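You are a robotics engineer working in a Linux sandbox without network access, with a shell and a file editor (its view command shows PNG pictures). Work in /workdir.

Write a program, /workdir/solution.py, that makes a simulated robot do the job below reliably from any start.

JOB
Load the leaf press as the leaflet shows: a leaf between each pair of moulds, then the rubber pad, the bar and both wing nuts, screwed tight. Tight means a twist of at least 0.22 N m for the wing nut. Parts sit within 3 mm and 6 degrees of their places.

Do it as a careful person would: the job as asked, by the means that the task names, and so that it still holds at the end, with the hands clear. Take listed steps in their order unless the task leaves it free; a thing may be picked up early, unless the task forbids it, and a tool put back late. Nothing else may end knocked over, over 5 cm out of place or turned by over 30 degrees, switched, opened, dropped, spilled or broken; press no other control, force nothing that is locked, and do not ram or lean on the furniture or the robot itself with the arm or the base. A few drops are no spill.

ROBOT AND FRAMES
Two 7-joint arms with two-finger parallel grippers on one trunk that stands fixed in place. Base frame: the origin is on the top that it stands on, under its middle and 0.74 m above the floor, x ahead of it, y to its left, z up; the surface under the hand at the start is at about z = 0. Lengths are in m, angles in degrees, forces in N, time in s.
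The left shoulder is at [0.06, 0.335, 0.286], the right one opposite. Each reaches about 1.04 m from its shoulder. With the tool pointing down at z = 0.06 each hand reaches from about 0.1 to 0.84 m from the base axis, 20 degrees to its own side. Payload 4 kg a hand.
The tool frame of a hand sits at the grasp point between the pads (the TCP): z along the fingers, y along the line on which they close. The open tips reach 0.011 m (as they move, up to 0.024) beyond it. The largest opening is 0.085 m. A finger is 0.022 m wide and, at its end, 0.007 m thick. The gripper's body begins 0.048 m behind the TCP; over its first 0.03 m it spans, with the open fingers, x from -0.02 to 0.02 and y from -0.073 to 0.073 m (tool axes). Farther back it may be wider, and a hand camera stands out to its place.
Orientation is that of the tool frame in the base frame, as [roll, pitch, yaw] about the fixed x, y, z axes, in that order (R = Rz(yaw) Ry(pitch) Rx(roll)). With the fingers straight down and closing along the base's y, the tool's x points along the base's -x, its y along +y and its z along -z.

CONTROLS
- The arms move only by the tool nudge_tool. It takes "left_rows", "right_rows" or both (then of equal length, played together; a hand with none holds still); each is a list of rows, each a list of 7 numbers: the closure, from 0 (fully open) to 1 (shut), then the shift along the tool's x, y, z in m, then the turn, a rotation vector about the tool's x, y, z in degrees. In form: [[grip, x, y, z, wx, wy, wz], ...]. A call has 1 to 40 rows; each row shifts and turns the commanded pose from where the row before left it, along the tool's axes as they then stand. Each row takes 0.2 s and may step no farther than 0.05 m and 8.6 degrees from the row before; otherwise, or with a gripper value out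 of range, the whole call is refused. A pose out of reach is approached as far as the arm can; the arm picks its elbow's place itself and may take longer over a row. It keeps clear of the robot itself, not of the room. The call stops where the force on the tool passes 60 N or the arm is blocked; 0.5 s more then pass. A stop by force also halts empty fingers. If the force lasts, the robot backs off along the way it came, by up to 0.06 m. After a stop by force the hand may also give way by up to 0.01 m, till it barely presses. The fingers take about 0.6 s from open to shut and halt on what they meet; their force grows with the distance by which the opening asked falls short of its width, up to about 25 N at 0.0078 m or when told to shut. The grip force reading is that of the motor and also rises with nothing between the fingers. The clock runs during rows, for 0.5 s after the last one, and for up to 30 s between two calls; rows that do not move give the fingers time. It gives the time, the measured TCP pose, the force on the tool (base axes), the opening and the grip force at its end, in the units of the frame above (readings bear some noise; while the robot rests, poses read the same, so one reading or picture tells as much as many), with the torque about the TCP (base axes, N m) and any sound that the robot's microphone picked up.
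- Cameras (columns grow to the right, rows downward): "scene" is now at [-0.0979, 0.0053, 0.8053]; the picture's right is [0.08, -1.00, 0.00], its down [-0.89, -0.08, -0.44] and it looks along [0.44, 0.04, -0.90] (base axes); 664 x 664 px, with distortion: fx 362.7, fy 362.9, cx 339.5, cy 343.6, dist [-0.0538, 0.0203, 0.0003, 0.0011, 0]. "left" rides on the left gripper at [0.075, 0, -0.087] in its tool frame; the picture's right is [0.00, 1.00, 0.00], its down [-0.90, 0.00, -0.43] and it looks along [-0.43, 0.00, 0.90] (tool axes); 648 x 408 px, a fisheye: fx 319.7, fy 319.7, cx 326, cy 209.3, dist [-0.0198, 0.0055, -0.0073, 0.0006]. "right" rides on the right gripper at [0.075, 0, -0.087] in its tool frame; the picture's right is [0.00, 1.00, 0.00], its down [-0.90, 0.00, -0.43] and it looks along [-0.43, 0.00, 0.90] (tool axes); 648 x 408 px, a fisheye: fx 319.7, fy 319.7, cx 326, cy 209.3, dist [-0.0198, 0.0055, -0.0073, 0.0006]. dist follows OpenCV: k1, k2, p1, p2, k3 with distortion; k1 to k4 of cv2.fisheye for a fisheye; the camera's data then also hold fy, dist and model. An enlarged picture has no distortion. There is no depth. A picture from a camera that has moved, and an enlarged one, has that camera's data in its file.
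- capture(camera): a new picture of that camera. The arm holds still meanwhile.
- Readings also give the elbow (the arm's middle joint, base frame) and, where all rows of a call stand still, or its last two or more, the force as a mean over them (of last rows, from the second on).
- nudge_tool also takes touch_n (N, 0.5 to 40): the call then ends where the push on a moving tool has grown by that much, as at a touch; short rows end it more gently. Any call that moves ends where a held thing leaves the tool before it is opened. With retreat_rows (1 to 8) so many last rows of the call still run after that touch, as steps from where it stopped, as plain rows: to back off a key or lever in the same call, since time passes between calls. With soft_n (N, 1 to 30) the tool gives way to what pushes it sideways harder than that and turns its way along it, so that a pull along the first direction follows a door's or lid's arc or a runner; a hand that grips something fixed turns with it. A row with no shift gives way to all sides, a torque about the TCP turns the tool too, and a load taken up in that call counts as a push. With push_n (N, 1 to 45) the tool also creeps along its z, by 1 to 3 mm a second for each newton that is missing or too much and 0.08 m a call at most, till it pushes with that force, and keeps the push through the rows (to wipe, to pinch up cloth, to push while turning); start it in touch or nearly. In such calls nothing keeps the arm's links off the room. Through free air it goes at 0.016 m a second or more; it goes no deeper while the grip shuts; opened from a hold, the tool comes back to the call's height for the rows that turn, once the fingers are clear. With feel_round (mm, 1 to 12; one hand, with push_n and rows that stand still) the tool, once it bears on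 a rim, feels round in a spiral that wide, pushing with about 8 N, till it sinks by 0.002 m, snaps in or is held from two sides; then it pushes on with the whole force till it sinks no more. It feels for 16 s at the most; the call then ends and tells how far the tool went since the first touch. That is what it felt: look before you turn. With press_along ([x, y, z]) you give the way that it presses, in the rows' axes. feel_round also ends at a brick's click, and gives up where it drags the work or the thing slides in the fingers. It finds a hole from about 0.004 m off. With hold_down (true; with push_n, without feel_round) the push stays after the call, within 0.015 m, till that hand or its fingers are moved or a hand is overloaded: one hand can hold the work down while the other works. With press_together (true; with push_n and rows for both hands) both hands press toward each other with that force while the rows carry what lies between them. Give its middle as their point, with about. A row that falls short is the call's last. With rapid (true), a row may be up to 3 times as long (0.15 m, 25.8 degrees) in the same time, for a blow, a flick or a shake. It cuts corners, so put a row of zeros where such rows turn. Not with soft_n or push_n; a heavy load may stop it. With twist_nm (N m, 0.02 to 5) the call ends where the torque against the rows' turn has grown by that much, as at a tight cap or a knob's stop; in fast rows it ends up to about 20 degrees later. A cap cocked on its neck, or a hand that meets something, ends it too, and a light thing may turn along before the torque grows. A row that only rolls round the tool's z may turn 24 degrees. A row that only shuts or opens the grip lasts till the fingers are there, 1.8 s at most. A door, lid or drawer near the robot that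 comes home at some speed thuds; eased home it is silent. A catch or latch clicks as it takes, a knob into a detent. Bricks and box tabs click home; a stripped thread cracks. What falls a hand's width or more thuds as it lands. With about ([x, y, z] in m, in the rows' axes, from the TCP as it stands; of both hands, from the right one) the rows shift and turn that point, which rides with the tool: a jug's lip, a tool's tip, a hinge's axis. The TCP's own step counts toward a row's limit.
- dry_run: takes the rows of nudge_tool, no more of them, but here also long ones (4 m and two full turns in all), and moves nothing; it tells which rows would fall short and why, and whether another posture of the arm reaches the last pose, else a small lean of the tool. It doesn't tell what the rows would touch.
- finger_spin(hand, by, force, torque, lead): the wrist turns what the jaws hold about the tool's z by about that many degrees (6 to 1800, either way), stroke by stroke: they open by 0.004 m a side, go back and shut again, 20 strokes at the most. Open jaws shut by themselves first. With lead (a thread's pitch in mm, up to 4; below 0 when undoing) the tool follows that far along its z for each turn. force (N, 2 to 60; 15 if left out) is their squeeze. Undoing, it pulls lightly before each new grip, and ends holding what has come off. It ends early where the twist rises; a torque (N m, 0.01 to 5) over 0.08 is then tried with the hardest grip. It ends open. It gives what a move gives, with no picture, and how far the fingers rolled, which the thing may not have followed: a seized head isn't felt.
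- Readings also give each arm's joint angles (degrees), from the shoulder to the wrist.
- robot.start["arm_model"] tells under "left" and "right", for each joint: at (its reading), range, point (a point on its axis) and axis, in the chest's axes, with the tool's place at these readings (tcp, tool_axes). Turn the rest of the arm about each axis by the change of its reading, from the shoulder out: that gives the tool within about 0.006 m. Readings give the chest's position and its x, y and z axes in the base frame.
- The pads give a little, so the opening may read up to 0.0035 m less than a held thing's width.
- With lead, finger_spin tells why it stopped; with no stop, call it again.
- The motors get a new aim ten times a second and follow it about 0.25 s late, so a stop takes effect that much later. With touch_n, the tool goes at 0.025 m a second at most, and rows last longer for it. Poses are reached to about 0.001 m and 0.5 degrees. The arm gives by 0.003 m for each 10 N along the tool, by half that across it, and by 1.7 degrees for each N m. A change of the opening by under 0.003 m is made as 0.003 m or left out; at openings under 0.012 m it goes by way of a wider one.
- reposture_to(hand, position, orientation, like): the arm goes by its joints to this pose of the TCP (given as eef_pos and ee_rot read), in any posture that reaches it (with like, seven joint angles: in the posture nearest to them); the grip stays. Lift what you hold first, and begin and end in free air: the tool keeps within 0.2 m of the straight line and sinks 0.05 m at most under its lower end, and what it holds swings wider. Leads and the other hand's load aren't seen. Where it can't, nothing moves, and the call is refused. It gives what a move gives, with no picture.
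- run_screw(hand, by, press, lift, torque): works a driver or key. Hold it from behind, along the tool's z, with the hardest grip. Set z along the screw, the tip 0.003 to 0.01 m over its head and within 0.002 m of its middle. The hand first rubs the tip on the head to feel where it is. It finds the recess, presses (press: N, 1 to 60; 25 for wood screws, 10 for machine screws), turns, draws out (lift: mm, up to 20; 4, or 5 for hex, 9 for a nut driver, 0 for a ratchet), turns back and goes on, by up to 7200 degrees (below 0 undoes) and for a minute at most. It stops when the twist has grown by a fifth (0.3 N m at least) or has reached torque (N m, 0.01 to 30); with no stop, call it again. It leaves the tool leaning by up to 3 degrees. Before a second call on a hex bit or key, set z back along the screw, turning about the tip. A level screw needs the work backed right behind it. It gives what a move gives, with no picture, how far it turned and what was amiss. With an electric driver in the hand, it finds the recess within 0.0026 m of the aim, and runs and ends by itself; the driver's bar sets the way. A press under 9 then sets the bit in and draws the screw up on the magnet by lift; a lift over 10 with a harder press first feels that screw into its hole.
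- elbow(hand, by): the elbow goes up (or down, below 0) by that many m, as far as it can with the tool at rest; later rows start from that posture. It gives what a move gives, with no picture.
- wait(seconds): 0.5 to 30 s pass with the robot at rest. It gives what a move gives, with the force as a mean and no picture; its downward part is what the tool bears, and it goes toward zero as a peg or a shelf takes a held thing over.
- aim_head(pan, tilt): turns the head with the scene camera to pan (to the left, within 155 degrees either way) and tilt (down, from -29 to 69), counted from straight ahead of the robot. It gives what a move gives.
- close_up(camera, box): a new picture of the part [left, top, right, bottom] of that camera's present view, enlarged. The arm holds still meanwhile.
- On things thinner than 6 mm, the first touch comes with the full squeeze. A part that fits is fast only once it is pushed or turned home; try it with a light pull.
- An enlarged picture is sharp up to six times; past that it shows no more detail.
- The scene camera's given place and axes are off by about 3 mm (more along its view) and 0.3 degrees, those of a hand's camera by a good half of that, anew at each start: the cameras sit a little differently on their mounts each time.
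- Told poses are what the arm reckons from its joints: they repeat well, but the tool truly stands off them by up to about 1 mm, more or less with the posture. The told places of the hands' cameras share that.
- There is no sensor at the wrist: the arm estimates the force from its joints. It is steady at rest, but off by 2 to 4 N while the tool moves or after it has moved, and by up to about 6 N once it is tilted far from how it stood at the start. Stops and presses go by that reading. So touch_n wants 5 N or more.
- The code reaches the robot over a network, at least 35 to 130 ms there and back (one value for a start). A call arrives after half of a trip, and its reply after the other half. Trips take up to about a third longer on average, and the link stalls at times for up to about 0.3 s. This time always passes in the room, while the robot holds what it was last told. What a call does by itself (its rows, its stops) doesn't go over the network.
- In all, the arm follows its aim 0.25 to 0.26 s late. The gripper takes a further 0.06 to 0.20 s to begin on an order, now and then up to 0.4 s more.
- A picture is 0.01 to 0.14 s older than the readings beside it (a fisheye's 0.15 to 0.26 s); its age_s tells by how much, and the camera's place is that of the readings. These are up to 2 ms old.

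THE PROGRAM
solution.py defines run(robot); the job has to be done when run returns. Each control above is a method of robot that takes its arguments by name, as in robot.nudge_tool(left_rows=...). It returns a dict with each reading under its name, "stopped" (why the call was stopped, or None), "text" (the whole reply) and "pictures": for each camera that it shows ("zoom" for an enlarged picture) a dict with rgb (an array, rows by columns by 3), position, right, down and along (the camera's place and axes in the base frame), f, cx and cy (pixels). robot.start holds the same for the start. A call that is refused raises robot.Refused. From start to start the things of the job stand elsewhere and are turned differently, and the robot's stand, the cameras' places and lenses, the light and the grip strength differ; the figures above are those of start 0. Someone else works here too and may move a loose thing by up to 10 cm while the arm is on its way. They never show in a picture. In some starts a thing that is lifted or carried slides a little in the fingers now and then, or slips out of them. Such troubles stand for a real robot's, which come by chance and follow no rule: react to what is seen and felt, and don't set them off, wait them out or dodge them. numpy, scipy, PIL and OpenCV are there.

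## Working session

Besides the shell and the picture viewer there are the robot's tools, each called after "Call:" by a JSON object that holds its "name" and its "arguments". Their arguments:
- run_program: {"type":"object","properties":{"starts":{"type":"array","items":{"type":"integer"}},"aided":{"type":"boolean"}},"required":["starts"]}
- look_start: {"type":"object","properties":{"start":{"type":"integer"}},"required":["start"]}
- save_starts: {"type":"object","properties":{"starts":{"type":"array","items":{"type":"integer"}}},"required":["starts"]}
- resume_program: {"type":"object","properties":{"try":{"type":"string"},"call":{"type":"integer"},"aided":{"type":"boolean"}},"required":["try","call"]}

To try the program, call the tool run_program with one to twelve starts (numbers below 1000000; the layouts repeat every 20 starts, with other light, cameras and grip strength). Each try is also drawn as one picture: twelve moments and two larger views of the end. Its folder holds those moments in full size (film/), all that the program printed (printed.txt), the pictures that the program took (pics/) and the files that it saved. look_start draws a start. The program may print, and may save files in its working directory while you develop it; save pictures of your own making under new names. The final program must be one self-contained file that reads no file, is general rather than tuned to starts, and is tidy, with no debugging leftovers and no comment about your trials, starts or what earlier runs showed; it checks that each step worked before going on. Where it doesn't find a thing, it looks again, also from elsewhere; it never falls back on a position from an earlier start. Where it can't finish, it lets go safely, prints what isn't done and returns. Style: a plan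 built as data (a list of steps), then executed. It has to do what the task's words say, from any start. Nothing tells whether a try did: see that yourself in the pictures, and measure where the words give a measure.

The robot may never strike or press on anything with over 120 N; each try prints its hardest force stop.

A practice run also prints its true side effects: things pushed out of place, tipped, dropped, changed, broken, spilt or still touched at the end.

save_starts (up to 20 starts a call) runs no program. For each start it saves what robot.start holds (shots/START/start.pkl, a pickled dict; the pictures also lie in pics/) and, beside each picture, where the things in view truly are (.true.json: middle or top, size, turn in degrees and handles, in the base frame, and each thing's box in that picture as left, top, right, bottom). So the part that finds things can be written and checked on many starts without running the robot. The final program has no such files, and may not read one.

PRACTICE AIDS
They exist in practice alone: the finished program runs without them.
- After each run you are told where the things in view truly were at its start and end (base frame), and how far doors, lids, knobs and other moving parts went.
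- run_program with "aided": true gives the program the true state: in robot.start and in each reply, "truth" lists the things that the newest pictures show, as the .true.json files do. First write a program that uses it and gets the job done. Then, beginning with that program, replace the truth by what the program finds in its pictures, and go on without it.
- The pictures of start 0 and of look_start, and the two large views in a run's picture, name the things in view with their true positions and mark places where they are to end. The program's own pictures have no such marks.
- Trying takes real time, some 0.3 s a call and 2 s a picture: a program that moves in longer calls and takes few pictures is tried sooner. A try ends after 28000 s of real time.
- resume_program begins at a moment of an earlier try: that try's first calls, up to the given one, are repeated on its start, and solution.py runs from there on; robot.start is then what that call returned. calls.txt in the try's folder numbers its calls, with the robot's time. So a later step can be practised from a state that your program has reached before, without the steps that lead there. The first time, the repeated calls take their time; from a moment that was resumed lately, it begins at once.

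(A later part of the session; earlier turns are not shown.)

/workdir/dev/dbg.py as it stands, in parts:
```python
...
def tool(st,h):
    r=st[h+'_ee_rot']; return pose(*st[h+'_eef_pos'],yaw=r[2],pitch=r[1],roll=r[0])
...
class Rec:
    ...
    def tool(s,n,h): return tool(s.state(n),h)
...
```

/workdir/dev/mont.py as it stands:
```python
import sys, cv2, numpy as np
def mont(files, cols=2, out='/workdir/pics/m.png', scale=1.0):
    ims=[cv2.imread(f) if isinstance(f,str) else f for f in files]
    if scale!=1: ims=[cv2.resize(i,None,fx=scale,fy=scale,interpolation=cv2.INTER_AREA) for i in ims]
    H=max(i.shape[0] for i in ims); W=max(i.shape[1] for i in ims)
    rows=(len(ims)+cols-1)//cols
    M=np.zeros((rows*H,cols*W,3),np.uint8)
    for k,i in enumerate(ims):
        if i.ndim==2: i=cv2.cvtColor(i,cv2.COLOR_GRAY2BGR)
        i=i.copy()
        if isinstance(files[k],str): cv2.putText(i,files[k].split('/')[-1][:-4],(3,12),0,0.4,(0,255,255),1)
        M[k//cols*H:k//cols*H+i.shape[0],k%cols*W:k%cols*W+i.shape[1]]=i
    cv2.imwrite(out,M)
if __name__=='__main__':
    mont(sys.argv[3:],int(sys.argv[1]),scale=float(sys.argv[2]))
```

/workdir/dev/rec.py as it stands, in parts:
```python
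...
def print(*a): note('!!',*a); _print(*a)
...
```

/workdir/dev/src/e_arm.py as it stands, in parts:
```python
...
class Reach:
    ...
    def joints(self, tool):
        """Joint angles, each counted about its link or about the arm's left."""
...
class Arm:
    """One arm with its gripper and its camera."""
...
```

```bash
cd /workdir && cat > /tmp/post.py <<'E'
exec(open('/workdir/dev/dbg.py').read())
from types import SimpleNamespace
import os
LIM=np.array([175,126,175,145,175,117,175])
for run in sorted(os.path.basename(p) for p in glob.glob('/workdir/runs/%s_start*'%sys.argv[1])):
    R=Rec(run); link=SimpleNamespace(readings=R.start); arms={s:Arm(link,s) for s in ('left','right')}
    st=dict(R.start); last={}
    for i,c in enumerate(R.calls[1:],1):
        if not isinstance(c[2],dict): continue
        st.update(c[2])
        if c[0]!='nudge_tool': continue
        h='left' if 'left_rows' in c[1] else 'right'; a=arms[h]
        T=tool(st,h); m=a.reach.joints(T)*np.where(np.arange(7)%2,1,a.outward*np.array([-1,1,1,1,1,1,1])); j=np.array(st[h+'_joint angles'])
        odd=abs(j[2])>35 or abs(j[4]-m[4])>70 or 'at its end' in c[2]['text']
        if odd and not last.get(h): print(run,i,h,j,m.round(),'END' if 'at its end' in c[2]['text'] else '')
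        elif 'at its end' in c[2]['text']: print('    ',i,'END')
        last[h]=odd
E
python3 /tmp/post.py 021; python3 /tmp/post.py 018
```

```text
021_start20 175 left [ 30.1  40.6 -35.1 100.   27.6  42.5 102.4] [ 53.  35.   0. 101.  -7.  39. 132.] 
021_start20 181 left [ 28.4  38.8 -37.4  99.1  26.5  45.2 103.6] [ 53.  33.   0. 100.  -7.  42. 132.] 
021_start20 221 left [ 27.2  38.1 -35.4 104.6  29.2  47.  102.9] [ 51.  33.   0. 106.   0.  42. 129.] 
021_start20 232 left [ 26.2  36.  -36.1 103.6  27.   49.  105. ] [ 50.  31.   0. 105.  -0.  45. 130.] 
021_start20 325 right [ 40.5  32.8 -35.6 121.4  67.5  45.2  54. ] [ 67.  27.  -0. 122.  50.  29.  70.] 
021_start20 332 right [ 39.3  30.8 -36.4 121.3  65.5  45.3  56.9] [ 66.  25.  -0. 122.  48.  30.  73.] 
021_start20 486 left [ 25.8  20.4 -49.9 106.2   6.8  63.1 102.6] [ 64.  13.   0. 107. -10.  64. 121.] 
021_start20 509 right [ 26.4  37.4 -39.1 100.   28.4  52.9  12.8] [ 52.  31.  -0. 101.  -0.  48.  38.] 
021_start20 551 right [ 28.9  48.  -43.2  75.5  33.   69.5  35.6] [51. 41. -0. 77.  0. 63. 59.] 
021_start20 620 left [ -2.5  20.5 -40.1 123.1  19.6  42.   69.3] [ 29.  16.   0. 124.  -0.  40.  90.] 
021_start20 677 right [ 63.1  39.2 -37.5  47.5  30.5  99.   65.5] [78. 35. -0. 48.  7. 95. 78.] 
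021_start20 711 right [ 68.1  40.3 -36.8  44.7  31.   99.9  71. ] [82. 36. -0. 46.  7. 96. 82.] 
021_start20 745 right [ 68.   40.2 -36.1  44.9  31.  100.   68.8] [81. 36. -0. 46.  8. 96. 80.] 
021_start32 110 left [ 49.1  39.9 -36.4 123.3  81.9  56.3  32.8] [ 75.  34.   0. 124.  71.  35.  40.] 
021_start32 121 left [ 48.1  37.2 -37.2 122.7  78.9  56.1  36.6] [ 75.  31.   0. 124.  67.  36.  45.] 
021_start32 161 left [ 15.4  48.5 -64.3  97.8  48.7  58.1  85.6] [ 52.  31.   0.  99.  -6.  44. 132.] 
021_start32 203 left [ 16.5  35.5 -40.4 113.7  33.6  42.9  12.1] [ 45.  29.   0. 115.   0.  37.  44.] 
021_start32 253 right [ 36.   49.9 -40.8  83.9  35.1  59.6   5.2] [58. 43. -0. 85. -0. 53. 32.] 
021_start32 327 right [ 23.8  33.3 -60.2 117.1  64.4  60.9  59.9] [ 66.  20.  -0. 119.  38.  38.  85.] 
021_start32 344 left [ 44.7  28.2 -37.7 111.9  25.1  59.4   7.4] [ 72.  23.   0. 113.   8.  55.  26.] 
021_start32 398 right [ 27.2  37.1 -38.3 100.3  28.6  52.7  11.9] [ 52.  31.  -0. 101.   1.  48.  37.] 
021_start32 412 right [ 26.9  36.5 -38.4  99.8  27.5  53.4  13.1] [ 52.  30.  -0. 101.   0.  49.  38.] 
021_start32 512 left [ -2.1  20.7 -39.8 122.9  19.7  42.5  69. ] [ 30.  16.   0. 124.   0.  40.  90.] 
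021_start32 523 right [ 43.8  46.1  46.2 144.5  26.7 -52.4 -41.3] [ 11.  38.  -0. 143.  -5. -46.  -0.] 
     542 END
     548 END
     550 END
     558 END
     566 END
     574 END
021_start33 212 left [ 18.2  49.4 -55.9  98.4  47.5  58.8  71.7] [ 51.  35.   0. 100.   0.  45. 112.] 
021_start33 237 left [ 25.8  54.4 -56.9  88.   49.1  64.5  77.9] [ 56.  40.   0.  89.   0.  50. 115.] 
021_start33 267 right [ 27.2  40.8 -38.7 102.1  33.5  49.2   7.9] [ 52.  34.  -0. 103.   1.  43.  37.] 
021_start33 289 right [  3.   26.3 -38.2 117.8  28.3  53.1  14.3] [ 32.  21.  -0. 119.  10.  48.  34.] 
021_start33 295 right [ 13.4  36.9 -35.1 122.4  44.1  44.1   9.7] [ 39.  31.  -0. 123.  17.  34.  37.] 
021_start33 299 right [  8.9  30.8 -40.1 119.8  36.4  50.9  17.2] [ 38.  24.  -0. 121.  14.  43.  41.] 
021_start33 351 right [ 35.7  30.7 -47.3 112.9  29.8  61.3  -1.3] [ 70.  22.  -0. 114.   7.  54.  23.] 
021_start33 486 right [ 20.7  45.5 -55.9  90.4  40.4  66.4  61.4] [52. 33. -0. 92.  0. 55. 94.] 
021_start33 516 left [ 12.7  34.9 -42.4 115.4  34.7  42.9  56.1] [ 43.  27.   0. 116.   0.  36.  90.] 
021_start33 523 left [ 13.6  34.2 -41.  115.7  33.6  41.9  57.1] [ 43.  27.   0. 117.   0.  36.  90.] 
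021_start33 528 left [ 14.5  34.1 -39.9 115.3  32.5  42.2  58.4] [ 43.  27.   0. 116.   0.  36.  90.] 
021_start33 535 left [ 15.3  33.4 -38.7 115.8  31.8  41.2  58.8] [ 43.  27.   0. 117.   0.  36.  89.] 
021_start33 539 left [ 15.7  33.3 -38.1 115.7  31.4  41.3  59.4] [ 43.  27.   0. 117.   1.  36.  90.] 
021_start33 543 left [ 14.9  33.5 -39.1 115.8  32.   41.3  58.9] [ 43.  27.   0. 117.   0.  36.  90.] 
021_start33 547 left [ 15.3  33.4 -38.6 115.7  31.7  41.3  59.4] [ 43.  27.   0. 117.   0.  36.  90.] 
021_start33 553 left [ 15.1  33.5 -39.1 115.7  32.2  41.6  58.6] [ 43.  27.   0. 117.   1.  36.  90.] 
021_start33 557 left [ 15.5  33.4 -38.5 115.7  31.8  41.4  59.1] [ 43.  27.   0. 117.   1.  36.  90.] 
021_start33 561 left [ 15.5  33.3 -38.3 115.7  31.4  41.2  59.8] [ 43.  27.   0. 117.   0.  36.  90.] 
021_start33 614 right [-18.1  30.3 -52.  130.   41.   37.4  47.3] [ 21.  20.  -0. 131.  -0.  28.  91.] 
021_start33 622 right [-15.4  29.1 -48.3 129.9  38.6  36.4  49.4] [ 21.  20.  -0. 131.   1.  29.  89.] 
021_start33 628 right [-14.6  28.5 -46.4 129.7  36.1  35.6  51.8] [ 21.  20.  -0. 131.  -0.  29.  90.] 
021_start33 638 right [-14.7  28.  -46.6 129.6  35.8  35.9  52.1] [ 21.  20.  -0. 131.   0.  29.  90.] 
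021_start33 648 right [-14.5  27.6 -46.3 130.2  36.   35.   52.3] [ 21.  20.  -0. 131.   0.  28.  90.] 
021_start33 653 right [-14.1  27.9 -46.2 129.6  35.7  35.9  52.3] [ 21.  20.  -0. 131.   0.  29.  90.] 
021_start33 659 right [-14.1  27.9 -46.1 129.6  35.2  35.8  52.3] [ 21.  20.  -0. 131.   0.  29.  89.] 
021_start33 665 right [-15.1  27.7 -46.8 130.   36.   35.2  52.2] [ 21.  20.  -0. 131.  -0.  29.  90.] 
021_start33 671 right [-13.4  27.4 -44.8 129.7  34.2  35.3  53.7] [ 21.  20.  -0. 131.  -0.  29.  90.] 
021_start33 679 right [-12.8  26.8 -43.5 129.9  33.2  34.4  55.4] [ 21.  20.  -0. 131.  -0.  29.  91.] 
021_start33 708 left [ 15.4  33.6 -38.7 115.4  31.7  41.9   7.3] [ 43.  27.   0. 116.   1.  36.  38.] 
021_start33 720 left [ 16.1  33.  -37.  115.7  29.8  40.9   5. ] [ 43.  27.   0. 117.  -0.  36.  34.] 
021_start33 730 left [ 17.2  33.  -35.8 115.   28.8  41.6   6.2] [ 43.  28.   0. 116.   0.  37.  34.] 
021_start34 179 left [ 22.   46.9 -50.7  99.1  43.3  49.1  90.4] [ 53.  35.   0. 100.  -6.  39. 132.] 
021_start34 230 left [ 18.   44.4 -51.5 104.3  43.   52.9  90.5] [ 51.  33.   0. 106.  -0.  42. 129.] 
021_start34 386 right [ 26.8  36.6 -37.9 100.5  27.7  52.3  12.9] [ 52.  31.  -0. 101.   0.  48.  38.] 
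021_start34 403 right [ 26.8  36.2 -38.   99.7  26.8  53.4  14.4] [ 52.  30.  -0. 101.  -0.  49.  38.] 
021_start34 424 right [ 27.7  44.8 -36.9  78.2  27.5  65.6  25. ] [48. 39. -0. 79. -0. 61. 45.] 
021_start34 456 left [ -0.1  27.9 -39.2 126.2  31.3  35.4  57.2] [ 30.  22.   0. 127.   1.  31.  89.] 
021_start34 462 left [  0.4  27.6 -38.2 126.3  30.2  35.   58.7] [ 30.  22.   0. 127.   0.  30.  90.] 
021_start34 470 left [  0.7  27.3 -37.5 126.2  29.   34.7  60. ] [ 29.  22.   0. 127.  -0.  31.  90.] 
021_start34 475 left [  1.8  27.1 -36.2 126.1  28.   34.7  61.3] [ 30.  22.   0. 127.  -0.  31.  90.] 
021_start34 479 left [  2.7  26.9 -35.4 126.1  27.9  34.7  60.8] [ 30.  22.   0. 127.   1.  31.  89.] 
021_start34 486 left [  2.1  26.7 -35.5 126.5  27.7  34.   61.9] [ 29.  22.   0. 127.  -0.  30.  91.] 
021_start34 490 left [  1.1  27.1 -36.9 126.3  28.7  34.5  60.7] [ 29.  22.   0. 127.  -0.  30.  91.] 
021_start34 494 left [  1.8  26.8 -36.1 126.5  28.2  34.1  60.5] [ 29.  22.   0. 127.  -0.  30.  90.] 
021_start34 498 left [  2.1  26.7 -35.6 126.5  27.9  34.   61. ] [ 29.  22.   0. 127.  -0.  30.  90.] 
021_start34 502 left [  2.2  26.7 -35.4 126.4  27.5  34.   61.7] [ 29.  22.   0. 127.  -0.  30.  90.] 
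021_start34 528 right [-46.5  43.9 -54.8 125.6  44.2  33.7  51.9] [ -9.  30.  -0. 127. -26.  28. 122.] 
021_start34 556 right [-34.9  18.5 -35.1  82.4  10.7  82.6 -10.4] [-10.  15.  -0.  83.   0.  82.  -0.] 
021_start34 571 right [-27.3  34.8 -48.4 123.1  42.2  40.1  34.4] [  8.  25.  -0. 124.   1.  30.  76.] 
021_start34 606 right [ -1.5  36.7 -53.4 121.   43.5  43.9  46.7] [ 36.  25.  -0. 122.  -0.  33.  91.] 
021_start34 611 right [  0.2  35.4 -50.7 121.1  41.3  42.7  48.4] [ 36.  25.  -0. 122.   0.  33.  90.] 
021_start34 617 right [ -0.2  34.9 -51.3 121.5  41.4  42.6  48.3] [ 37.  24.  -0. 123.  -0.  33.  90.] 
021_start34 622 right [ -0.2  35.6 -51.7 120.4  41.   44.   49.2] [ 36.  25.  -0. 122.   0.  34.  91.] 
021_start34 626 right [  0.4  35.1 -50.5 120.5  40.4  43.4  49.5] [ 36.  25.  -0. 122.   0.  34.  90.] 
021_start34 632 right [ -0.2  35.1 -51.5 121.1  41.4  43.1  48. ] [ 37.  24.  -0. 122.   0.  33.  90.] 
021_start34 640 right [  0.4  35.1 -50.8 120.7  40.9  43.4  48.8] [ 37.  25.  -0. 122.   1.  34.  90.] 
021_start34 648 right [ -0.1  34.9 -51.4 121.3  41.7  42.8  47.8] [ 37.  24.  -0. 123.   1.  33.  89.] 
021_start34 657 right [  0.4  34.9 -50.7 120.9  40.8  43.1  49.4] [ 37.  24.  -0. 122.   0.  33.  90.] 
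021_start34 683 left [  0.6  27.6 -37.8 126.   29.3  35.2   8.1] [ 29.  22.   0. 127.  -0.  31.  39.] 
021_start34 697 left [  2.6  27.  -35.4 126.1  28.   34.7   5.1] [ 30.  22.   0. 127.   1.  31.  33.] 
021_start34 708 left [ -3.   29.5 -43.7 125.8  34.7  37.5  34. ] [ 30.  22.   0. 127.   1.  31.  69.] 
021_start35 107 left [ 29.4  20.3 -41.1 120.5  49.5  48.3  72.1] [ 62.  15.   0. 122.  34.  39.  87.] 
021_start35 221 left [ 13.4  39.4 -48.5 111.4  39.9  47.4  96.2] [ 46.  29.   0. 113.  -0.  38. 134.] 
021_start35 308 right [ 16.9  32.6 -41.2 107.9  27.8  50.    8.5] [ 46.  26.  -0. 109.   0.  45.  35.] 
021_start35 320 right [ 21.2  36.2 -39.8 108.   31.7  47.9  11.8] [ 48.  30.  -0. 109.   1.  42.  40.] 
021_start35 333 right [ 37.8  40.1 -51.   99.6  58.5  66.6  58.5] [ 70.  30.  -0. 101.  29.  48.  82.] 
021_start35 476 right [ 34.   54.8 -49.8  65.4  39.8  76.7  47.8] [55. 46. -0. 66.  0. 68. 72.] 
021_start35 501 left [ -8.7  25.6 -38.1 129.7  28.9  33.   59.8] [ 21.  20.   0. 131.  -0.  29.  91.] 
021_start35 506 left [ -7.5  25.2 -36.7 129.8  28.   32.5  60.6] [ 21.  20.   0. 131.  -0.  29.  90.] 
021_start35 511 left [ -6.3  24.8 -35.1 129.8  27.   32.2  61.6] [ 21.  20.   0. 131.   0.  29.  90.] 
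021_start35 551 left [-11.8  18.2 -40.2 126.1  17.8  41.1  70.8] [ 21.  14.   0. 127.  -0.  39.  90.] 
021_start35 562 right [  73.9   54.5   56.5  123.7   39.1   -2.9 -107.2] [ 36.  41.  -0. 122. -81. -40.  24.] 
021_start35 598 right [  1.4  33.9 -59.7 111.6  35.9  55.3  79. ] [ 43.  21.  -0. 113.  -0.  46. 115.] 
021_start35 621 right [ 12.   35.5 -43.4 115.7  35.9  42.8  55.2] [ 43.  28.  -0. 117.  -0.  35.  90.] 
021_start35 627 right [ 13.3  34.9 -41.7 115.5  34.6  42.7  56.5] [ 43.  28.  -0. 117.   0.  36.  90.] 
021_start35 632 right [ 12.8  34.6 -42.  115.5  33.9  42.7  56.6] [ 43.  27.  -0. 117.  -0.  36.  90.] 
021_start35 637 right [ 12.8  34.5 -41.9 115.5  33.8  42.6  56.6] [ 43.  27.  -0. 117.  -0.  36.  90.] 
021_start35 641 right [ 12.9  34.4 -41.9 115.6  34.2  42.4  56. ] [ 43.  27.  -0. 117.   0.  36.  89.] 
021_start35 648 right [ 12.5  34.8 -42.4 115.4  34.   42.9  57.2] [ 42.  27.  -0. 116.  -0.  36.  91.] 
021_start35 652 right [ 12.9  34.5 -42.1 115.6  34.3  42.6  56.9] [ 43.  27.  -0. 117.   0.  36.  90.] 
021_start35 656 right [ 12.6  34.7 -42.4 115.6  34.4  42.8  56.8] [ 43.  27.  -0. 117.  -0.  36.  90.] 
021_start35 660 right [ 12.6  34.8 -42.3 115.3  34.   43.   56.4] [ 43.  27.  -0. 116.  -0.  36.  90.] 
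021_start35 685 left [-12.8  27.6 -44.7 129.6  35.2  35.1  32.9] [ 21.  20.   0. 131.   1.  29.  69.] 
021_start35 697 left [-13.2  27.9 -45.  129.4  35.   35.5  33.3] [ 21.  20.   0. 131.   0.  29.  70.] 
021_start35 705 left [-12.9  27.9 -44.9 129.3  34.9  35.7  33.3] [ 21.  21.   0. 130.   0.  29.  70.] 
021_start35 764 right [ 16.7  32.4 -35.3 115.6  27.8  40.4  83.2] [ 42.  27.  -0. 117.  -1.  36. 111.] 
021_start35 767 right [ 16.7  32.5 -35.3 115.7  28.   40.2  83.4] [ 42.  27.  -0. 117.  -1.  36. 111.] 
021_start35 770 right [ 17.2  32.5 -35.1 115.3  28.1  40.9  83.1] [ 43.  27.  -0. 116.  -0.  37. 110.] 
021_start35 792 right [ 14.8  27.2 -37.7 112.5  22.1  47.6  81.7] [ 43.  22.  -0. 113.  -0.  45. 104.] 
021_start36 97 left [ 48.7  44.3 -36.2 101.6  64.3  54.6  58.9] [ 72.  38.   0. 103.  39.  38.  77.] 
021_start36 104 left [ 47.6  42.9 -37.8 100.8  62.5  56.3  61.2] [ 72.  36.   0. 102.  37.  40.  80.] 
021_start36 120 left [ 15.8  41.6 -53.4  99.8  38.5  65.5  84.5] [ 49.  30.   0. 101.   5.  55. 116.] 
021_start36 164 left [ 32.1  51.6 -53.6  80.2  42.6  61.8  90.4] [ 59.  40.   0.  81.  -5.  52. 124.] 
021_start36 192 left [ 20.7  48.1 -53.1  98.1  44.8  57.9  81.8] [ 52.  36.   0.  99.   0.  45. 120.] 
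021_start36 217 left [ 29.3  53.4 -53.4  86.7  45.8  63.8  87.5] [ 58.  41.   0.  88.  -0.  51. 122.] 
021_start36 505 left [ 12.4  34.9 -42.7 115.6  34.7  42.5  56.5] [ 43.  27.   0. 117.  -0.  36.  91.] 
021_start36 511 left [ 13.4  34.5 -41.4 115.6  33.8  42.   57.3] [ 43.  27.   0. 117.  -0.  36.  91.] 
021_start36 516 left [ 14.2  34.1 -40.2 115.6  32.8  41.8  58.2] [ 43.  27.   0. 117.  -0.  36.  90.] 
021_start36 525 left [ 15.2  33.5 -38.8 115.7  31.9  41.3  58.8] [ 43.  27.   0. 117.   0.  36.  90.] 
021_start36 530 left [ 15.   33.6 -39.3 115.6  32.2  41.6  58.6] [ 43.  27.   0. 117.   0.  36.  90.] 
021_start36 534 left [ 15.6  33.4 -38.6 115.6  31.9  41.4  58.8] [ 43.  27.   0. 117.   1.  36.  89.] 
021_start36 541 left [ 14.6  33.9 -39.8 115.4  32.5  41.9  58.7] [ 43.  27.   0. 116.   0.  36.  90.] 
021_start36 545 left [ 15.3  33.6 -38.9 115.6  32.1  41.5  58.8] [ 43.  27.   0. 117.   1.  36.  90.] 
021_start36 549 left [ 15.6  33.4 -38.3 115.6  31.4  41.4  59.1] [ 43.  27.   0. 117.   0.  36.  89.] 
021_start36 553 left [ 15.   33.8 -39.5 115.5  32.6  41.9  58.7] [ 43.  27.   0. 116.   1.  36.  90.] 
021_start36 571 right [  5.2  34.9  -6.9 131.6  36.8   2.  -23. ] [ 11.  34.  -0. 132. -61.   3.  74.] 
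021_start36 577 right [-58.1  47.3 -58.6 123.1  45.5  39.   61.1] [-19.  31.  -0. 125. -23.  31. 130.] 
021_start36 601 right [-66.7  58.4 -43.5 106.4   0.3  53.3   0.3] [-39.  48.  -0. 108. -35.  64.  36.] 
021_start36 627 left [ 40.    6.7 -40.5 123.6  12.4  59.5  32.3] [ 78.   4.   0. 125.   8.  59.  38.] 
021_start36 653 left [ 40.    7.3 -40.6 123.5  12.8  59.5  31.6] [ 78.   5.   0. 125.   8.  59.  37.] 
021_start36 679 left [ 40.7   7.8 -40.8 123.6  13.8  59.4  30.3] [ 78.   5.   0. 125.   8.  58.  37.] 
021_start38 129 left [ 23.   42.  -43.8 103.   37.5  57.2  95.2] [ 51.  34.   0. 104.   5.  48. 125.] 
021_start38 155 left [ 34.3  48.  -44.8  80.8  34.5  58.5  91. ] [ 58.  40.   0.  82.  -4.  52. 119.] 
021_start39 193 left [ 24.8  43.7 -43.3  98.9  36.7  52.4  87.4] [ 52.  35.   0. 100.  -0.  44. 119.] 
021_start39 408 right [  48.3   57.3   43.    93.3    6.9   57.9 -116.8] [  24.   51.   -0.   92.   41.   70. -146.] 
021_start39 430 right [-33.2  30.  -37.5 124.9  32.6  34.5  98.6] [ -5.  24.  -0. 126.  -0.  29. 132.] 
021_start39 442 right [ 28.3  41.1 -45.6  90.8  32.2  61.6  74.8] [ 56.  33.  -0.  92.  -0.  55. 102.] 
021_start39 467 left [ 12.7  34.8 -42.4 115.5  34.6  42.7  56.8] [ 43.  27.   0. 117.   0.  36.  90.] 
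021_start39 472 left [ 14.3  34.2 -40.7 115.5  33.8  42.3  57.1] [ 43.  27.   0. 117.   1.  36.  89.] 
021_start39 477 left [ 14.6  34.  -39.9 115.4  32.7  42.2  58.4] [ 43.  27.   0. 116.   0.  36.  90.] 
021_start39 483 left [ 14.6  33.7 -39.2 115.5  31.7  41.5  59.3] [ 43.  27.   0. 117.  -0.  36.  91.] 
< truncated lines 152-234 >
...  35.5  35.3  52. ] [ 21.  20.  -0. 131.   0.  29.  89.] 
018_start23 598 right [-14.3  28.  -46.2 129.7  35.6  35.5  52.4] [ 21.  20.  -0. 131.  -0.  29.  90.] 
018_start23 622 left [ 16.2  32.9 -37.1 115.7  30.2  40.8   0.2] [ 43.  27.   0. 117.  -0.  36.  30.] 
018_start23 636 left [ 15.9  33.4 -37.8 115.3  30.6  41.7   0.3] [ 43.  28.   0. 116.   0.  36.  30.] 
018_start23 647 left [ 17.3  32.8 -36.1 115.4  29.8  41.2   0.8] [ 43.  27.   0. 116.   1.  36.  29.] 
018_start23 761 right [-11.5  18.2 -39.6 125.9  17.7  41.5 105.1] [ 21.  14.  -0. 127.   0.  40. 124.] 
018_start26 74 left [-28.9  28.9 -37.8 132.1  12.   27.2  89.2] [  0.  23.   0. 133. -24.  29. 127.] 
018_start26 189 left [ 23.6  45.  -45.4  97.9  38.2  54.3  83.4] [ 51.  36.   0.  99.  -0.  46. 116.] 
018_start26 235 right [ 26.5  40.7 -39.1 102.5  33.3  48.6   8.3] [ 52.  34.  -0. 104.   0.  42.  38.] 
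018_start26 312 right [ 36.   29.6 -39.3 110.1  26.1  61.    6.4] [ 64.  24.  -0. 111.   7.  56.  27.] 
018_start26 486 right [ 26.6  42.1 -49.1  91.2  34.9  62.5  72.1] [ 56.  32.  -0.  92.  -0.  55. 101.] 
018_start26 512 left [ 14.7  34.  -39.8 115.3  32.4  42.2  58.5] [ 43.  27.   0. 116.   0.  36.  90.] 
018_start26 519 left [ 14.8  33.7 -39.3 115.6  31.8  41.5  59.2] [ 43.  27.   0. 117.  -0.  36.  91.] 
018_start26 525 left [ 15.1  33.7 -38.8 115.6  31.4  41.3  59.6] [ 43.  27.   0. 117.  -0.  36.  91.] 
018_start26 530 left [ 16.   33.5 -37.9 115.2  30.8  41.7  60.6] [ 43.  28.   0. 116.   0.  36.  90.] 
018_start26 534 left [ 16.1  33.3 -37.6 115.5  30.6  41.3  60.6] [ 43.  27.   0. 116.   0.  36.  90.] 
018_start26 538 left [ 16.3  33.3 -37.4 115.4  30.5  41.4  60.8] [ 43.  28.   0. 116.   0.  36.  90.] 
018_start26 548 left [ 16.1  33.2 -37.4 115.4  30.   41.2  61. ] [ 43.  27.   0. 116.  -0.  36.  91.] 
018_start26 554 left [ 16.   33.2 -37.5 115.6  30.2  41.   60.9] [ 43.  27.   0. 117.  -0.  36.  91.] 
018_start26 560 left [ 16.6  33.  -37.  115.6  30.4  41.1  60.5] [ 43.  27.   0. 117.   1.  36.  90.] 
018_start26 566 left [ 16.6  32.8 -37.  116.   30.5  40.5  60.3] [ 43.  27.   0. 117.   0.  35.  90.] 
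018_start26 616 right [-18.5  30.8 -52.1 129.6  40.6  37.6  47.5] [ 20.  20.  -0. 131.  -1.  29.  91.] 
018_start26 621 right [-15.4  29.1 -48.5 129.9  38.9  36.3  48.8] [ 21.  20.  -0. 131.   1.  28.  89.] 
018_start26 628 right [-14.2  28.3 -46.6 129.9  36.8  35.6  51.4] [ 21.  20.  -0. 131.   1.  28.  89.] 
018_start26 636 right [-13.4  27.5 -44.9 129.5  34.5  35.5  53.4] [ 21.  20.  -0. 131.   0.  29.  89.] 
018_start26 640 right [-12.4  27.  -43.4 129.7  33.4  34.7  54.9] [ 21.  20.  -0. 131.   0.  29.  90.] 
018_start26 644 right [-11.9  26.5 -42.5 129.8  32.4  34.2  55.3] [ 21.  20.  -0. 131.   0.  29.  90.] 
018_start26 651 right [ -9.6  26.  -39.8 129.7  31.1  33.8  57.8] [ 21.  20.  -0. 131.   1.  29.  90.] 
018_start26 656 right [-10.1  25.8 -39.8 129.9  30.2  33.4  57.5] [ 21.  20.  -0. 131.  -0.  29.  89.] 
018_start26 660 right [-10.4  25.9 -40.  129.7  30.1  33.6  57.8] [ 21.  20.  -0. 131.  -0.  29.  90.] 
018_start26 664 right [ -9.9  25.8 -39.5 129.8  29.9  33.5  58.1] [ 21.  20.  -0. 131.  -0.  29.  90.] 
018_start26 690 left [ 16.8  32.9 -36.4 115.6  29.6  40.8   1. ] [ 43.  27.   0. 117.   0.  36.  30.] 
018_start26 700 left [ 17.1  32.9 -36.5 115.2  29.6  41.5   1. ] [ 43.  27.   0. 116.   0.  37.  29.] 
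018_start26 711 left [ 17.6  32.8 -35.9 115.5  29.6  41.1   0.8] [ 43.  28.   0. 116.   1.  36.  29.] 
018_start26 780 right [-11.8  18.  -39.7 126.3  17.6  40.8 106.1] [ 21.  14.  -0. 127.  -0.  39. 125.] 
018_start27 125 left [ 14.4  33.7 -44.8 107.5  31.7  57.6  96.4] [ 45.  26.   0. 109.   6.  51. 122.] 
018_start27 151 left [ 29.7  49.  -46.5  90.5  39.5  51.8  92.3] [ 56.  39.   0.  92.  -5.  44. 128.] 
018_start27 179 left [ 17.9  41.6 -47.9 106.7  39.9  49.8  94.5] [ 49.  32.   0. 108.  -0.  40. 131.] 
018_start27 399 right [ 33.1  41.7 -37.6  84.5  26.9  62.8  67.4] [55. 36. -0. 86. -0. 58. 89.] 
018_start27 422 left [  9.6  29.6 -36.  121.5  28.3  37.2  61.6] [ 37.  24.   0. 122.  -0.  33.  90.] 
018_start27 431 left [ 10.1  29.7 -35.8 121.2  28.3  37.5  61.3] [ 37.  25.   0. 122.  -0.  33.  90.] 
018_start27 441 left [ 10.2  29.4 -35.7 121.5  28.6  37.2  60.9] [ 37.  24.   0. 122.   0.  33.  89.] 
018_start27 451 left [ 10.4  29.3 -35.3 121.9  28.6  36.5  61.2] [ 37.  24.   0. 123.   0.  32.  90.] 
018_start27 456 left [ 10.3  29.3 -35.4 121.6  28.2  36.9  61.4] [ 37.  24.   0. 123.   0.  33.  90.] 
018_start27 461 left [ 10.7  29.6 -35.3 121.3  28.4  37.4  61.1] [ 37.  25.   0. 122.   1.  33.  89.] 
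018_start27 469 left [ 10.4  29.5 -35.4 121.4  28.3  37.2  61.6] [ 37.  25.   0. 122.   0.  33.  90.] 
018_start27 475 left [ 10.   29.6 -35.8 121.3  28.1  37.5  61.7] [ 37.  25.   0. 122.  -0.  33.  90.] 
018_start27 485 left [ 10.4  29.5 -35.6 121.6  28.8  37.1  61.1] [ 37.  24.   0. 123.   0.  33.  90.] 
018_start27 493 left [ 10.5  29.4 -35.5 121.5  28.6  37.2  60.9] [ 37.  24.   0. 122.   1.  33.  89.] 
018_start27 507 right [-60.1  51.4 -48.1 131.6  52.1  -9.3  22. ] [-26.  39.  -0. 133.  79. -43. -11.] 
018_start27 516 right [-55.7  52.9 -40.4 131.8  52.8 -15.3  23.1] [-27.  43.  -0. 133.  75. -44.  -5.] 
018_start27 530 right [-25.   31.5 -40.9 124.2  35.   36.3 -33.5] [  5.  25.  -0. 125.  -0.  30.   2.] 
018_start27 540 right [-22.2  34.3 -36.9 125.8  39.4  31.9 -37. ] [  5.  28.  -0. 127.  -0.  25.   3.] 
018_start27 561 right [-15.9  41.2 -65.9 125.7  52.9  48.9  35.7] [ 29.  22.  -0. 127.  -0.  30.  91.] 
018_start27 566 right [-13.9  38.3 -61.8 125.7  49.9  45.9  37.7] [ 29.  22.  -0. 127.   0.  30.  89.] 
018_start27 571 right [-14.1  38.1 -62.  125.6  49.5  46.1  39.2] [ 29.  22.  -0. 127.   0.  31.  90.] 
018_start27 581 right [-14.3  38.1 -61.9 125.3  48.8  46.   39. ] [ 29.  22.  -0. 127.  -0.  31.  90.] 
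018_start27 589 right [-14.3  38.1 -62.1 125.5  49.2  46.1  38.4] [ 29.  22.  -0. 127.  -0.  31.  90.] 
018_start27 595 right [-14.   38.2 -62.1 125.2  49.   46.7  38.5] [ 30.  22.  -0. 127.   1.  31.  89.] 
018_start27 601 right [-14.6  38.3 -62.6 125.6  49.3  46.3  38.4] [ 29.  22.  -0. 127.  -0.  31.  90.] 
018_start27 611 right [-14.4  38.6 -62.5 125.4  49.3  46.5  37.8] [ 29.  22.  -0. 127.  -0.  31.  89.] 
018_start27 621 right [-14.5  38.1 -62.3 125.8  49.6  46.   38.3] [ 29.  22.  -0. 127.   0.  30.  90.] 
018_start27 650 left [  9.5  29.8 -36.8 121.4  29.4  37.8   0.3] [ 37.  24.   0. 122.   0.  33.  30.] 
018_start27 665 left [  9.   29.9 -37.4 121.6  30.1  37.5   0.2] [ 37.  24.   0. 123.   0.  33.  30.] 
018_start27 674 left [  9.4  29.8 -36.9 121.5  29.7  37.5  -0.1] [ 37.  24.   0. 123.   0.  33.  30.] 
018_start27 719 right [  1.   19.9 -35.4 122.5  17.1  42.6  71.8] [ 29.  16.  -0. 123.   0.  41.  90.] 
018_start27 751 right [ -2.   28.6 -41.1 125.6  31.6  36.6  88.9] [ 29.  22.  -0. 127.  -0.  31. 122.] 
018_start28 345 right [ 30.1  38.5 -25.7 126.  -46.2  -0.7 -92.8] [  49.   35.   -0.  127.   87.  -15. -229.] 
018_start28 361 right [ 33.   26.5 -43.7 122.7  54.2  51.1  47.7] [ 66.  20.  -0. 124.  35.  38.  67.] 
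018_start28 522 left [  2.3  24.2 -40.7 133.3  30.6  31.5  57.5] [ 34.  18.   0. 134.  -0.  27.  90.] 
018_start28 527 left [  3.   24.1 -40.  133.2  29.8  31.5  58.8] [ 35.  19.   0. 134.  -0.  27.  91.] 
018_start28 532 left [  3.8  23.7 -38.8 133.2  28.9  31.3  59.3] [ 35.  19.   0. 134.   0.  27.  90.] 
018_start28 537 left [  4.9  23.4 -37.6 133.3  28.5  30.9  59.9] [ 35.  19.   0. 134.   0.  27.  90.] 
018_start28 546 left [  5.2  23.2 -37.3 133.3  28.   31.   60.6] [ 35.  18.   0. 134.   0.  27.  90.] 
018_start28 551 left [  5.2  23.  -37.2 133.5  28.   30.6  60.7] [ 35.  18.   0. 134.   0.  27.  90.] 
018_start28 555 left [  5.6  23.1 -36.9 133.4  28.   30.8  60.5] [ 35.  18.   0. 134.   1.  27.  90.] 
018_start28 559 left [  6.   22.9 -36.5 133.6  28.   30.4  60.1] [ 35.  18.   0. 135.   1.  27.  89.] 
018_start28 563 left [  5.6  23.  -36.6 133.6  27.7  30.4  60.8] [ 35.  18.   0. 135.   0.  27.  90.] 
018_start28 567 left [  5.9  23.  -36.4 133.5  27.8  30.6  60.7] [ 35.  18.   0. 134.   1.  27.  90.] 
018_start28 581 right [-21.1  45.2 -48.2 102.7  41.8  51.9  64.5] [  9.  35.  -0. 104.  -0.  41. 102.] 
018_start28 617 right [  4.5  31.1 -50.2 128.1  40.3  37.8  48.1] [ 42.  21.  -0. 129.  -0.  29.  90.] 
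018_start28 622 right [  5.9  30.2 -48.4 128.   38.5  37.4  49.7] [ 42.  21.  -0. 129.   0.  29.  90.] 
018_start28 627 right [  5.4  30.  -48.8 127.6  37.7  38.   50. ] [ 42.  21.  -0. 129.  -0.  30.  90.] 
018_start28 633 right [  6.8  29.  -46.3 127.9  35.9  36.6  52.6] [ 42.  21.  -0. 129.  -0.  30.  90.] 
018_start28 637 right [  7.   28.8 -46.1 128.1  35.8  36.3  53. ] [ 42.  21.  -0. 129.  -0.  30.  91.] 
018_start28 641 right [  7.2  28.8 -45.8 127.9  35.4  36.5  53.4] [ 42.  21.  -0. 129.  -0.  30.  90.] 
018_start28 649 right [  7.   28.8 -45.7 127.9  35.   36.3  53.9] [ 42.  21.  -0. 129.  -1.  30.  91.] 
018_start28 653 right [  6.4  29.1 -46.6 128.   35.8  36.6  53.3] [ 42.  21.  -0. 129.  -1.  30.  91.] 
018_start28 658 right [  7.4  28.9 -45.8 127.8  35.7  36.7  52.9] [ 42.  21.  -0. 129.   0.  30.  90.] 
018_start28 692 left [  2.5  24.  -40.5 133.3  30.   31.5  -1.8] [ 34.  18.   0. 134.  -0.  27.  31.] 
018_start28 703 left [  3.6  23.9 -39.8 133.2  30.3  31.8  -2.6] [ 35.  18.   0. 134.   1.  27.  29.] 
018_start28 715 left [  3.3  23.9 -40.  133.3  30.3  31.7  -2.7] [ 35.  18.   0. 134.   0.  27.  29.] 
018_start28 794 right [ 14.9  25.8 -35.2 128.   26.9  33.7  76.9] [ 42.  21.  -0. 129.  -0.  30. 105.] 
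018_start28 799 right [ 14.7  25.6 -35.3 128.   27.1  33.7  77.3] [ 42.  21.  -0. 129.   0.  30. 105.] 
018_start28 802 right [  9.5  19.7 -40.5 124.3  19.3  42.3  81.7] [ 42.  15.  -0. 125.   0.  40. 102.] 
018_start29 122 left [ 26.5  30.1 -43.7 108.3  40.9  52.3  83.1] [ 57.  23.   0. 109.  15.  43. 107.] 
018_start29 129 left [ 30.9  35.5 -39.5 111.7  49.2  45.3  78.8] [ 58.  29.   0. 113.  19.  33. 106.] 
018_start29 208 left [ 22.1  42.  -44.5 103.7  37.8  50.5  95.7] [ 51.  33.   0. 105.   0.  42. 129.] 
018_start29 374 right [ 26.6  38.  -40.1  99.3  30.   54.5  10.4] [ 52.  31.  -0. 100.   1.  49.  36.] 
018_start29 442 left [ -2.7  29.  -42.7 126.3  34.   36.3  54.8] [ 30.  22.   0. 127.   0.  30.  90.] 
018_start29 448 left [ -1.   28.4 -40.8 126.1  32.5  36.   56.4] [ 30.  22.   0. 127.   1.  31.  89.] 
018_start29 458 left [ -0.6  28.1 -39.5 126.1  30.8  35.5  58.2] [ 30.  22.   0. 127.  -0.  31.  90.] 
018_start29 463 left [  0.8  27.6 -37.7 126.1  29.5  35.2  59.9] [ 30.  22.   0. 127.   0.  31.  90.] 
018_start29 467 left [  0.1  27.7 -38.7 126.1  30.3  35.4  58.8] [ 30.  22.   0. 127.   0.  31.  90.] 
018_start29 471 left [  0.9  27.4 -37.6 126.2  29.5  34.9  59.7] [ 30.  22.   0. 127.   0.  31.  90.] 
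018_start29 475 left [  0.   27.8 -38.7 126.1  30.1  35.4  59. ] [ 29.  22.   0. 127.  -0.  31.  90.] 
018_start29 479 left [  1.2  27.4 -37.3 126.1  29.3  35.   59.4] [ 30.  22.   0. 127.   0.  31.  90.] 
018_start29 483 left [  0.6  27.7 -38.1 126.   29.9  35.3  59.2] [ 30.  22.   0. 127.   0.  31.  90.] 
018_start29 487 left [  1.1  27.4 -37.3 126.1  29.2  35.1  60.3] [ 30.  22.   0. 127.   0.  31.  90.] 
018_start29 511 right [-10.7  33.6 -59.9 112.6  35.8  55.   58.5] [ 31.  20.  -0. 114.   0.  46.  95.] 
018_start29 534 right [  1.1  34.4 -49.3 121.5  40.2  41.8  49.8] [ 37.  25.  -0. 123.   0.  33.  90.] 
018_start29 544 right [  2.1  34.  -47.9 121.4  39.3  41.4  51. ] [ 37.  25.  -0. 123.   1.  33.  90.] 
018_start29 549 right [  2.3  33.2 -46.8 121.1  37.   41.2  52.3] [ 36.  24.  -0. 122.  -0.  33.  90.] 
018_start29 553 right [  2.9  32.8 -45.8 121.2  36.2  40.6  54.2] [ 36.  24.  -0. 122.  -0.  33.  91.] 
018_start29 557 right [  3.6  32.7 -44.8 121.   35.5  40.5  54.4] [ 36.  25.  -0. 122.  -0.  33.  91.] 
018_start29 564 right [  3.4  32.7 -45.  121.   35.6  40.5  53.9] [ 36.  25.  -0. 122.  -0.  33.  90.] 
018_start29 569 right [  3.9  32.4 -44.6 121.1  35.4  40.4  53.7] [ 36.  24.  -0. 122.  -0.  34.  89.] 
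018_start29 573 right [  4.6  31.8 -43.8 121.6  35.3  39.6  53.8] [ 37.  24.  -0. 123.   0.  33.  89.] 
018_start29 579 right [  3.3  32.3 -45.2 121.5  36.   39.9  53.8] [ 36.  24.  -0. 123.  -0.  33.  90.] 
018_start29 605 left [  2.5  26.8 -35.4 126.2  27.5  34.6   1.4] [ 30.  22.   0. 127.   0.  31.  30.] 
018_start29 615 left [ -2.   28.8 -42.1 126.1  33.6  36.5  25.4] [ 30.  22.   0. 127.   1.  31.  59.] 
018_start29 625 left [ -1.9  28.8 -42.1 126.   33.4  36.8  25. ] [ 30.  22.   0. 127.   1.  31.  59.] 
018_start29 843 right [  8.9  29.2 -36.3 122.   28.3  36.6  83.7] [ 36.  24.  -0. 123.  -1.  32. 113.] 
018_start31 390 right [ 26.6  36.9 -38.6 100.4  28.1  52.5  12.8] [ 52.  31.  -0. 101.   0.  48.  38.] 
018_start31 424 right [ 45.5  50.3 -43.4  71.9  44.8  76.1  60. ] [66. 43. -0. 73. 13. 65. 81.] 
018_start31 452 left [  0.5  27.4 -38.  126.2  29.9  35.   59.3] [ 30.  22.   0. 127.   0.  30.  90.] 
018_start31 457 left [  1.1  27.5 -37.2 126.1  29.2  34.8  60. ] [ 30.  22.   0. 127.  -0.  31.  90.] 
018_start31 465 left [  1.8  27.1 -36.3 126.1  28.3  34.8  60.7] [ 30.  22.   0. 127.   0.  31.  90.] 
018_start31 470 left [  2.3  27.  -35.5 126.1  27.6  34.6  62.1] [ 30.  22.   0. 127.   0.  31.  91.] 
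018_start31 504 left [ -2.7  20.8 -40.3 122.8  19.7  42.5  69. ] [ 29.  16.   0. 124.  -0.  40.  90.] 
018_start31 562 right [-12.3  43.1 -76.5 117.6  49.2  61.8  68.6] [ 37.  19.  -0. 119.   0.  42. 120.] 
018_start31 573 right [ -4.   39.5 -58.6 121.1  47.9  46.9  41.3] [ 36.  25.  -0. 123.  -0.  33.  90.] 
018_start31 580 right [ -2.8  37.9 -56.  121.2  45.5  45.2  44.2] [ 36.  25.  -0. 123.  -0.  33.  91.] 
018_start31 586 right [ -2.7  37.5 -56.3 121.2  45.6  45.7  43.7] [ 37.  24.  -0. 123.   1.  33.  89.] 
018_start31 591 right [ -2.7  37.7 -56.1 120.6  44.7  46.1  44.3] [ 36.  25.  -0. 122.  -0.  34.  90.] 
018_start31 595 right [ -2.9  37.6 -56.4 120.9  45.   45.8  44.4] [ 36.  24.  -0. 122.  -0.  33.  90.] 
018_start31 600 right [ -2.3  37.4 -55.6 120.8  44.7  45.6  44.4] [ 37.  25.  -0. 122.   0.  33.  89.] 
018_start31 604 right [ -2.4  37.4 -55.6 120.9  44.9  45.6  44.6] [ 37.  25.  -0. 122.   0.  33.  90.] 
018_start31 608 right [ -3.   37.6 -56.2 120.8  44.6  45.9  45.3] [ 36.  24.  -0. 122.  -0.  34.  91.] 
018_start31 616 right [ -2.5  37.1 -55.3 121.3  44.7  44.7  44.9] [ 36.  24.  -0. 123.  -0.  33.  90.] 
018_start31 648 left [  1.7  27.2 -36.4 125.7  27.9  35.4   1.3] [ 30.  22.   0. 127.   0.  31.  30.] 
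018_start31 659 left [  2.2  27.  -36.  126.   28.3  35.    1.1] [ 30.  22.   0. 127.   1.  31.  30.] 
018_start31 674 left [  1.6  27.  -36.4 126.3  28.3  34.6   0.9] [ 30.  22.   0. 127.   0.  31.  30.] 
018_start31 737 right [  9.3  29.7 -36.2 121.3  28.8  37.5  91.6] [ 36.  25.  -0. 122.  -0.  33. 121.] 
018_start31 749 right [  7.7  23.5 -37.6 117.9  20.3  44.9  85.3] [ 37.  19.  -0. 119.   0.  42. 106.] 
```

```bash
cd /workdir && sed -n '/put on upper mould 1/,$p' runs/021_start38/log.txt | cut -c1-200 | grep -v speck | head -24; echo -----; sed -n '/put on the bar/,/put on the left/p' runs/021_start20/log.txt | cut -c1-200| grep -v "speck\|rack\|nut" | head -24; echo ----; sed -n '/put on the rubber pad/,/put on the bar/p' runs/021_start36/log.txt | cut -c1-200| grep -v "speck\|rack\|nut" | head -30; echo ----; sed -n '/seat lower mould 4/,$p' runs/021_start30/log.txt | cut -c1-200| grep -v "speck\|rack\|nut" | head -14
```

```text
208 put on upper mould 1
208   right grip 80 lean 0 cost 0.9 [383.6 -311.1 0.0 | 16.1 t0.0]
217   sighted [2.2 -0.6 0.0 | 1.1 t0.0] 0.56
217 !! put on upper mould 1: the upper mould is no longer where it was
232   upper mould [174.4 -290.3 0.0 | 9.7 t0.0] [268.7 -366.3 0.0 | 2.9 t0.0] [319.4 -454.6 0.0 | 82.8 t0.0] [381.6 -318.3 0.0 | 16.5 t0.0]
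232   rack [486.0 172.8 0.0 | 90.7 t0.0]
232   rubber pad [228.1 -81.4 0.0 | 95.0 t0.0]
232   bar [485.7 -159.8 0.0 | 89.2 t0.0]
232   wing nut [399.3 -453.3 9.5 | -108.0 t90.0] [574.5 -344.0 0.0 | 39.9 t0.0]
232 put on upper mould 1
232   right grip 80 lean 0 cost 0.9 [381.6 -318.3 0.0 | 16.5 t0.0]
235   sighted [3.7 5.1 0.0 | -0.6 t0.0] 0.51
235 !! put on upper mould 1: the upper mould is no longer where it was
250   upper mould [174.4 -290.3 0.0 | 9.6 t0.0] [268.7 -366.3 0.0 | 2.9 t0.0] [319.4 -454.6 0.0 | 82.8 t0.0] [381.6 -318.3 0.0 | 16.5 t0.0]
250   rack [486.9 172.9 0.0 | 91.1 t0.0]
250   rubber pad [228.1 -81.4 0.0 | 95.0 t0.0]
250   bar [486.0 -159.8 0.0 | 89.4 t0.0]
250   wing nut [399.3 -453.3 9.5 | -108.0 t90.0] [574.5 -344.0 0.0 | 39.9 t0.0]
250 put on upper mould 1
250   right grip 80 lean 0 cost 0.9 [381.6 -318.3 0.0 | 16.5 t0.0]
253   sighted [3.7 5.3 0.0 | -0.6 t0.0] 0.51
253 !! put on upper mould 1: the upper mould is no longer where it was
268   upper mould [174.4 -290.3 0.0 | 9.7 t0.0] [268.7 -366.3 0.0 | 2.9 t0.0] [319.4 -454.6 0.0 | 82.8 t0.0]
268   rack [486.6 172.9 0.0 | 91.0 t0.0]
-----
379 put on the bar
379   right grip 40 lean 0 cost 0.8 [481.6 -16.2 0.0 | 92.0 t0.0]
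388   sighted [-1.4 -1.3 0.0 | 0.6 t0.0] 0.28
388 !! put on the bar: the bar is no longer where it was
405   bar [483.2 -16.2 0.0 | 92.9 t0.0]
405 put on the bar
405   right grip 40 lean 0 cost 0.8 [483.2 -16.2 0.0 | 92.9 t0.0]
408   sighted [3.3 0.2 0.0 | -0.2 t0.0] 0.33
408 !! put on the bar: the bar is no longer where it was
425   bar [482.8 -16.1 0.0 | 92.8 t0.0]
425 put on the bar
425   right grip 40 lean 0 cost 0.8 [482.8 -16.1 0.0 | 92.8 t0.0]
428   sighted [2.7 -2.3 0.0 | 0.4 t0.0] 0.29
428 !! put on the bar: the bar is no longer where it was
445   bar
445 put on the bar
495   right grip 40 lean 0 cost 0.8 [493.4 -10.6 0.0 | 91.5 t0.0]
500   sighted [-1.6 -1.9 0.0 | -0.1 t0.0] 0.97
505   sighted [-0.0 0.6 0.0 | 0.1 t0.0] 0.92
515   in hand [-1.6 -0.3 0.9 | -0.1 t0.3] [-0.    0.29 -0.05] 0.81 [-1.3 -0.2 1.3 | 0.1 t0.0] 0.80
525   in hand [-0.3 -0.2 -0.2 | -0.1 t0.3] [-0.01  0.26 -0.1 ] 0.77 [0.3 0.1 0.1 | 0.1 t0.0] 0.68
526   lowered True [ 0.   -0.1  12.91] [2.2, -0.8, -3.7]
527   felt stopped in row 2 (right hand): it sank and bears again, or is held from two sides; the commanded pose is now the measured one [0.4  0.8  7.31] [3.3, -1.1, -2.3]
528   lowered True [0.5  0.4  7.01] [1.4, -2.7, -1.4]
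----
322 put on the rubber pad
322   right grip 40 lean 0 cost 3.7 [246.2 -68.1 0.0 | 91.5 t0.0]
325   sighted [0.1 -0.0 0.0 | -0.3 t0.0] 0.98
332   sighted [-0.0 0.2 0.0 | 0.2 t0.0] 0.19
332 !! put on the rubber pad: the rubber pad is no longer where it was
349   rubber pad [184.8 -28.9 0.0 | 93.0 t0.0]
349   bar [498.5 -113.3 0.0 | 89.4 t0.0]
349 put on the rubber pad
349   right grip 40 lean 12 cost 1.9 [184.8 -28.9 0.0 | 93.0 t0.0]
352   sighted [0.5 -0.1 0.0 | -0.2 t0.0] 0.95
357   sighted [0.0 -0.1 0.0 | -0.0 t0.0] 0.96
368   in hand [0.8 -1.4 3.9 | -0.2 t1.2] [ 0.   -1.15 -0.18] 0.75 [2.5 -0.6 -1.0 | 0.7 t0.0] 0.61
373   in hand [-1.4 1.3 -5.2 | 0.3 t2.4] [-0.01  2.39  0.26] 0.60 [0.3 -0.1 -0.3 | 0.2 t0.0] 0.55
373 !! put on the rubber pad: the rubber pad cannot be made out in the fingers
385   put down [0.05 0.54 3.97]
399   rubber pad [183.2 -29.5 0.0 | 93.3 t0.0]
399   bar [498.6 -113.2 0.0 | 89.4 t0.0]
399 put on the rubber pad
399   right grip 40 lean 12 cost 1.9 [183.2 -29.5 0.0 | 93.3 t0.0]
402   sighted [0.5 -0.1 0.0 | -0.3 t0.0] 0.95
408   sighted [0.0 0.0 0.0 | -0.1 t0.0] 0.96
419   in hand [0.1 0.0 -1.6 | 0.1 t1.2] [-0.01  1.2   0.06] 0.73 [0.3 -0.6 1.5 | -0.2 t0.0] 0.66
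426   in hand [0.1 -0.0 -0.0 | 0.0 t0.0] [-0.   -0.01  0.04] 0.64 [0.1 -0.0 0.0 | 0.0 t0.0] 0.63
427   lowered False [-0.1   0.   -1.17] [-2.6, 1.9, 1.2]
434   placed [0.8 0.3 1.2 | 0.3 t0.0] corner 1.2 0.72
434 put on the bar
----
111 seat lower mould 4
111   left grip 44 lean 34 cost 5.4 [167.7 363.9 0.0 | 1.2 t0.0]
114   sighted [0.2 -0.0 0.0 | -0.0 t0.0] 0.87
121   sighted [-0.6 0.1 0.0 | 0.1 t0.0] 0.80
127   in hand [1.1 0.0 0.5 | -0.1 t0.1] [-0.    0.12 -0.09] 0.91 [1.2 -0.0 0.5 | -0.1 t0.0] 0.90
129   lowered True [ 0.41 -0.13  2.05] [1.2, -1.6, 2.7]
133   placed [0.5 -0.3 1.7 | 0.3 t3.0] corner 3.8 0.94
133 !! seat lower mould 4: the lower mould does not sit in its place
150   lower mould [351.2 -3.8 0.0 | 0.3 t0.0]
150   upper mould [267.9 -341.0 0.0 | 155.4 t0.0] [352.3 -352.9 0.0 | 91.0 t0.0] [385.9 -221.5 0.0 | 4.0 t0.0] [281.8 -206.5 0.0 | 152.2 t0.0]
150   leaf [462.1 243.9 18.0 | 173.5 t0.0] [469.8 299.8 18.0 | 173.3 t0.0] [477.4 356.0 18.0 | 172.1 t0.0] [484.9 411.9 18.0 | 172.9 t0.0]
150   rubber pad [190.2 29.3 0.0 | 109.4 t0.0]
150   bar [458.5 -13.8 0.0 | 98.7 t0.0]
150 seat lower mould 4
```

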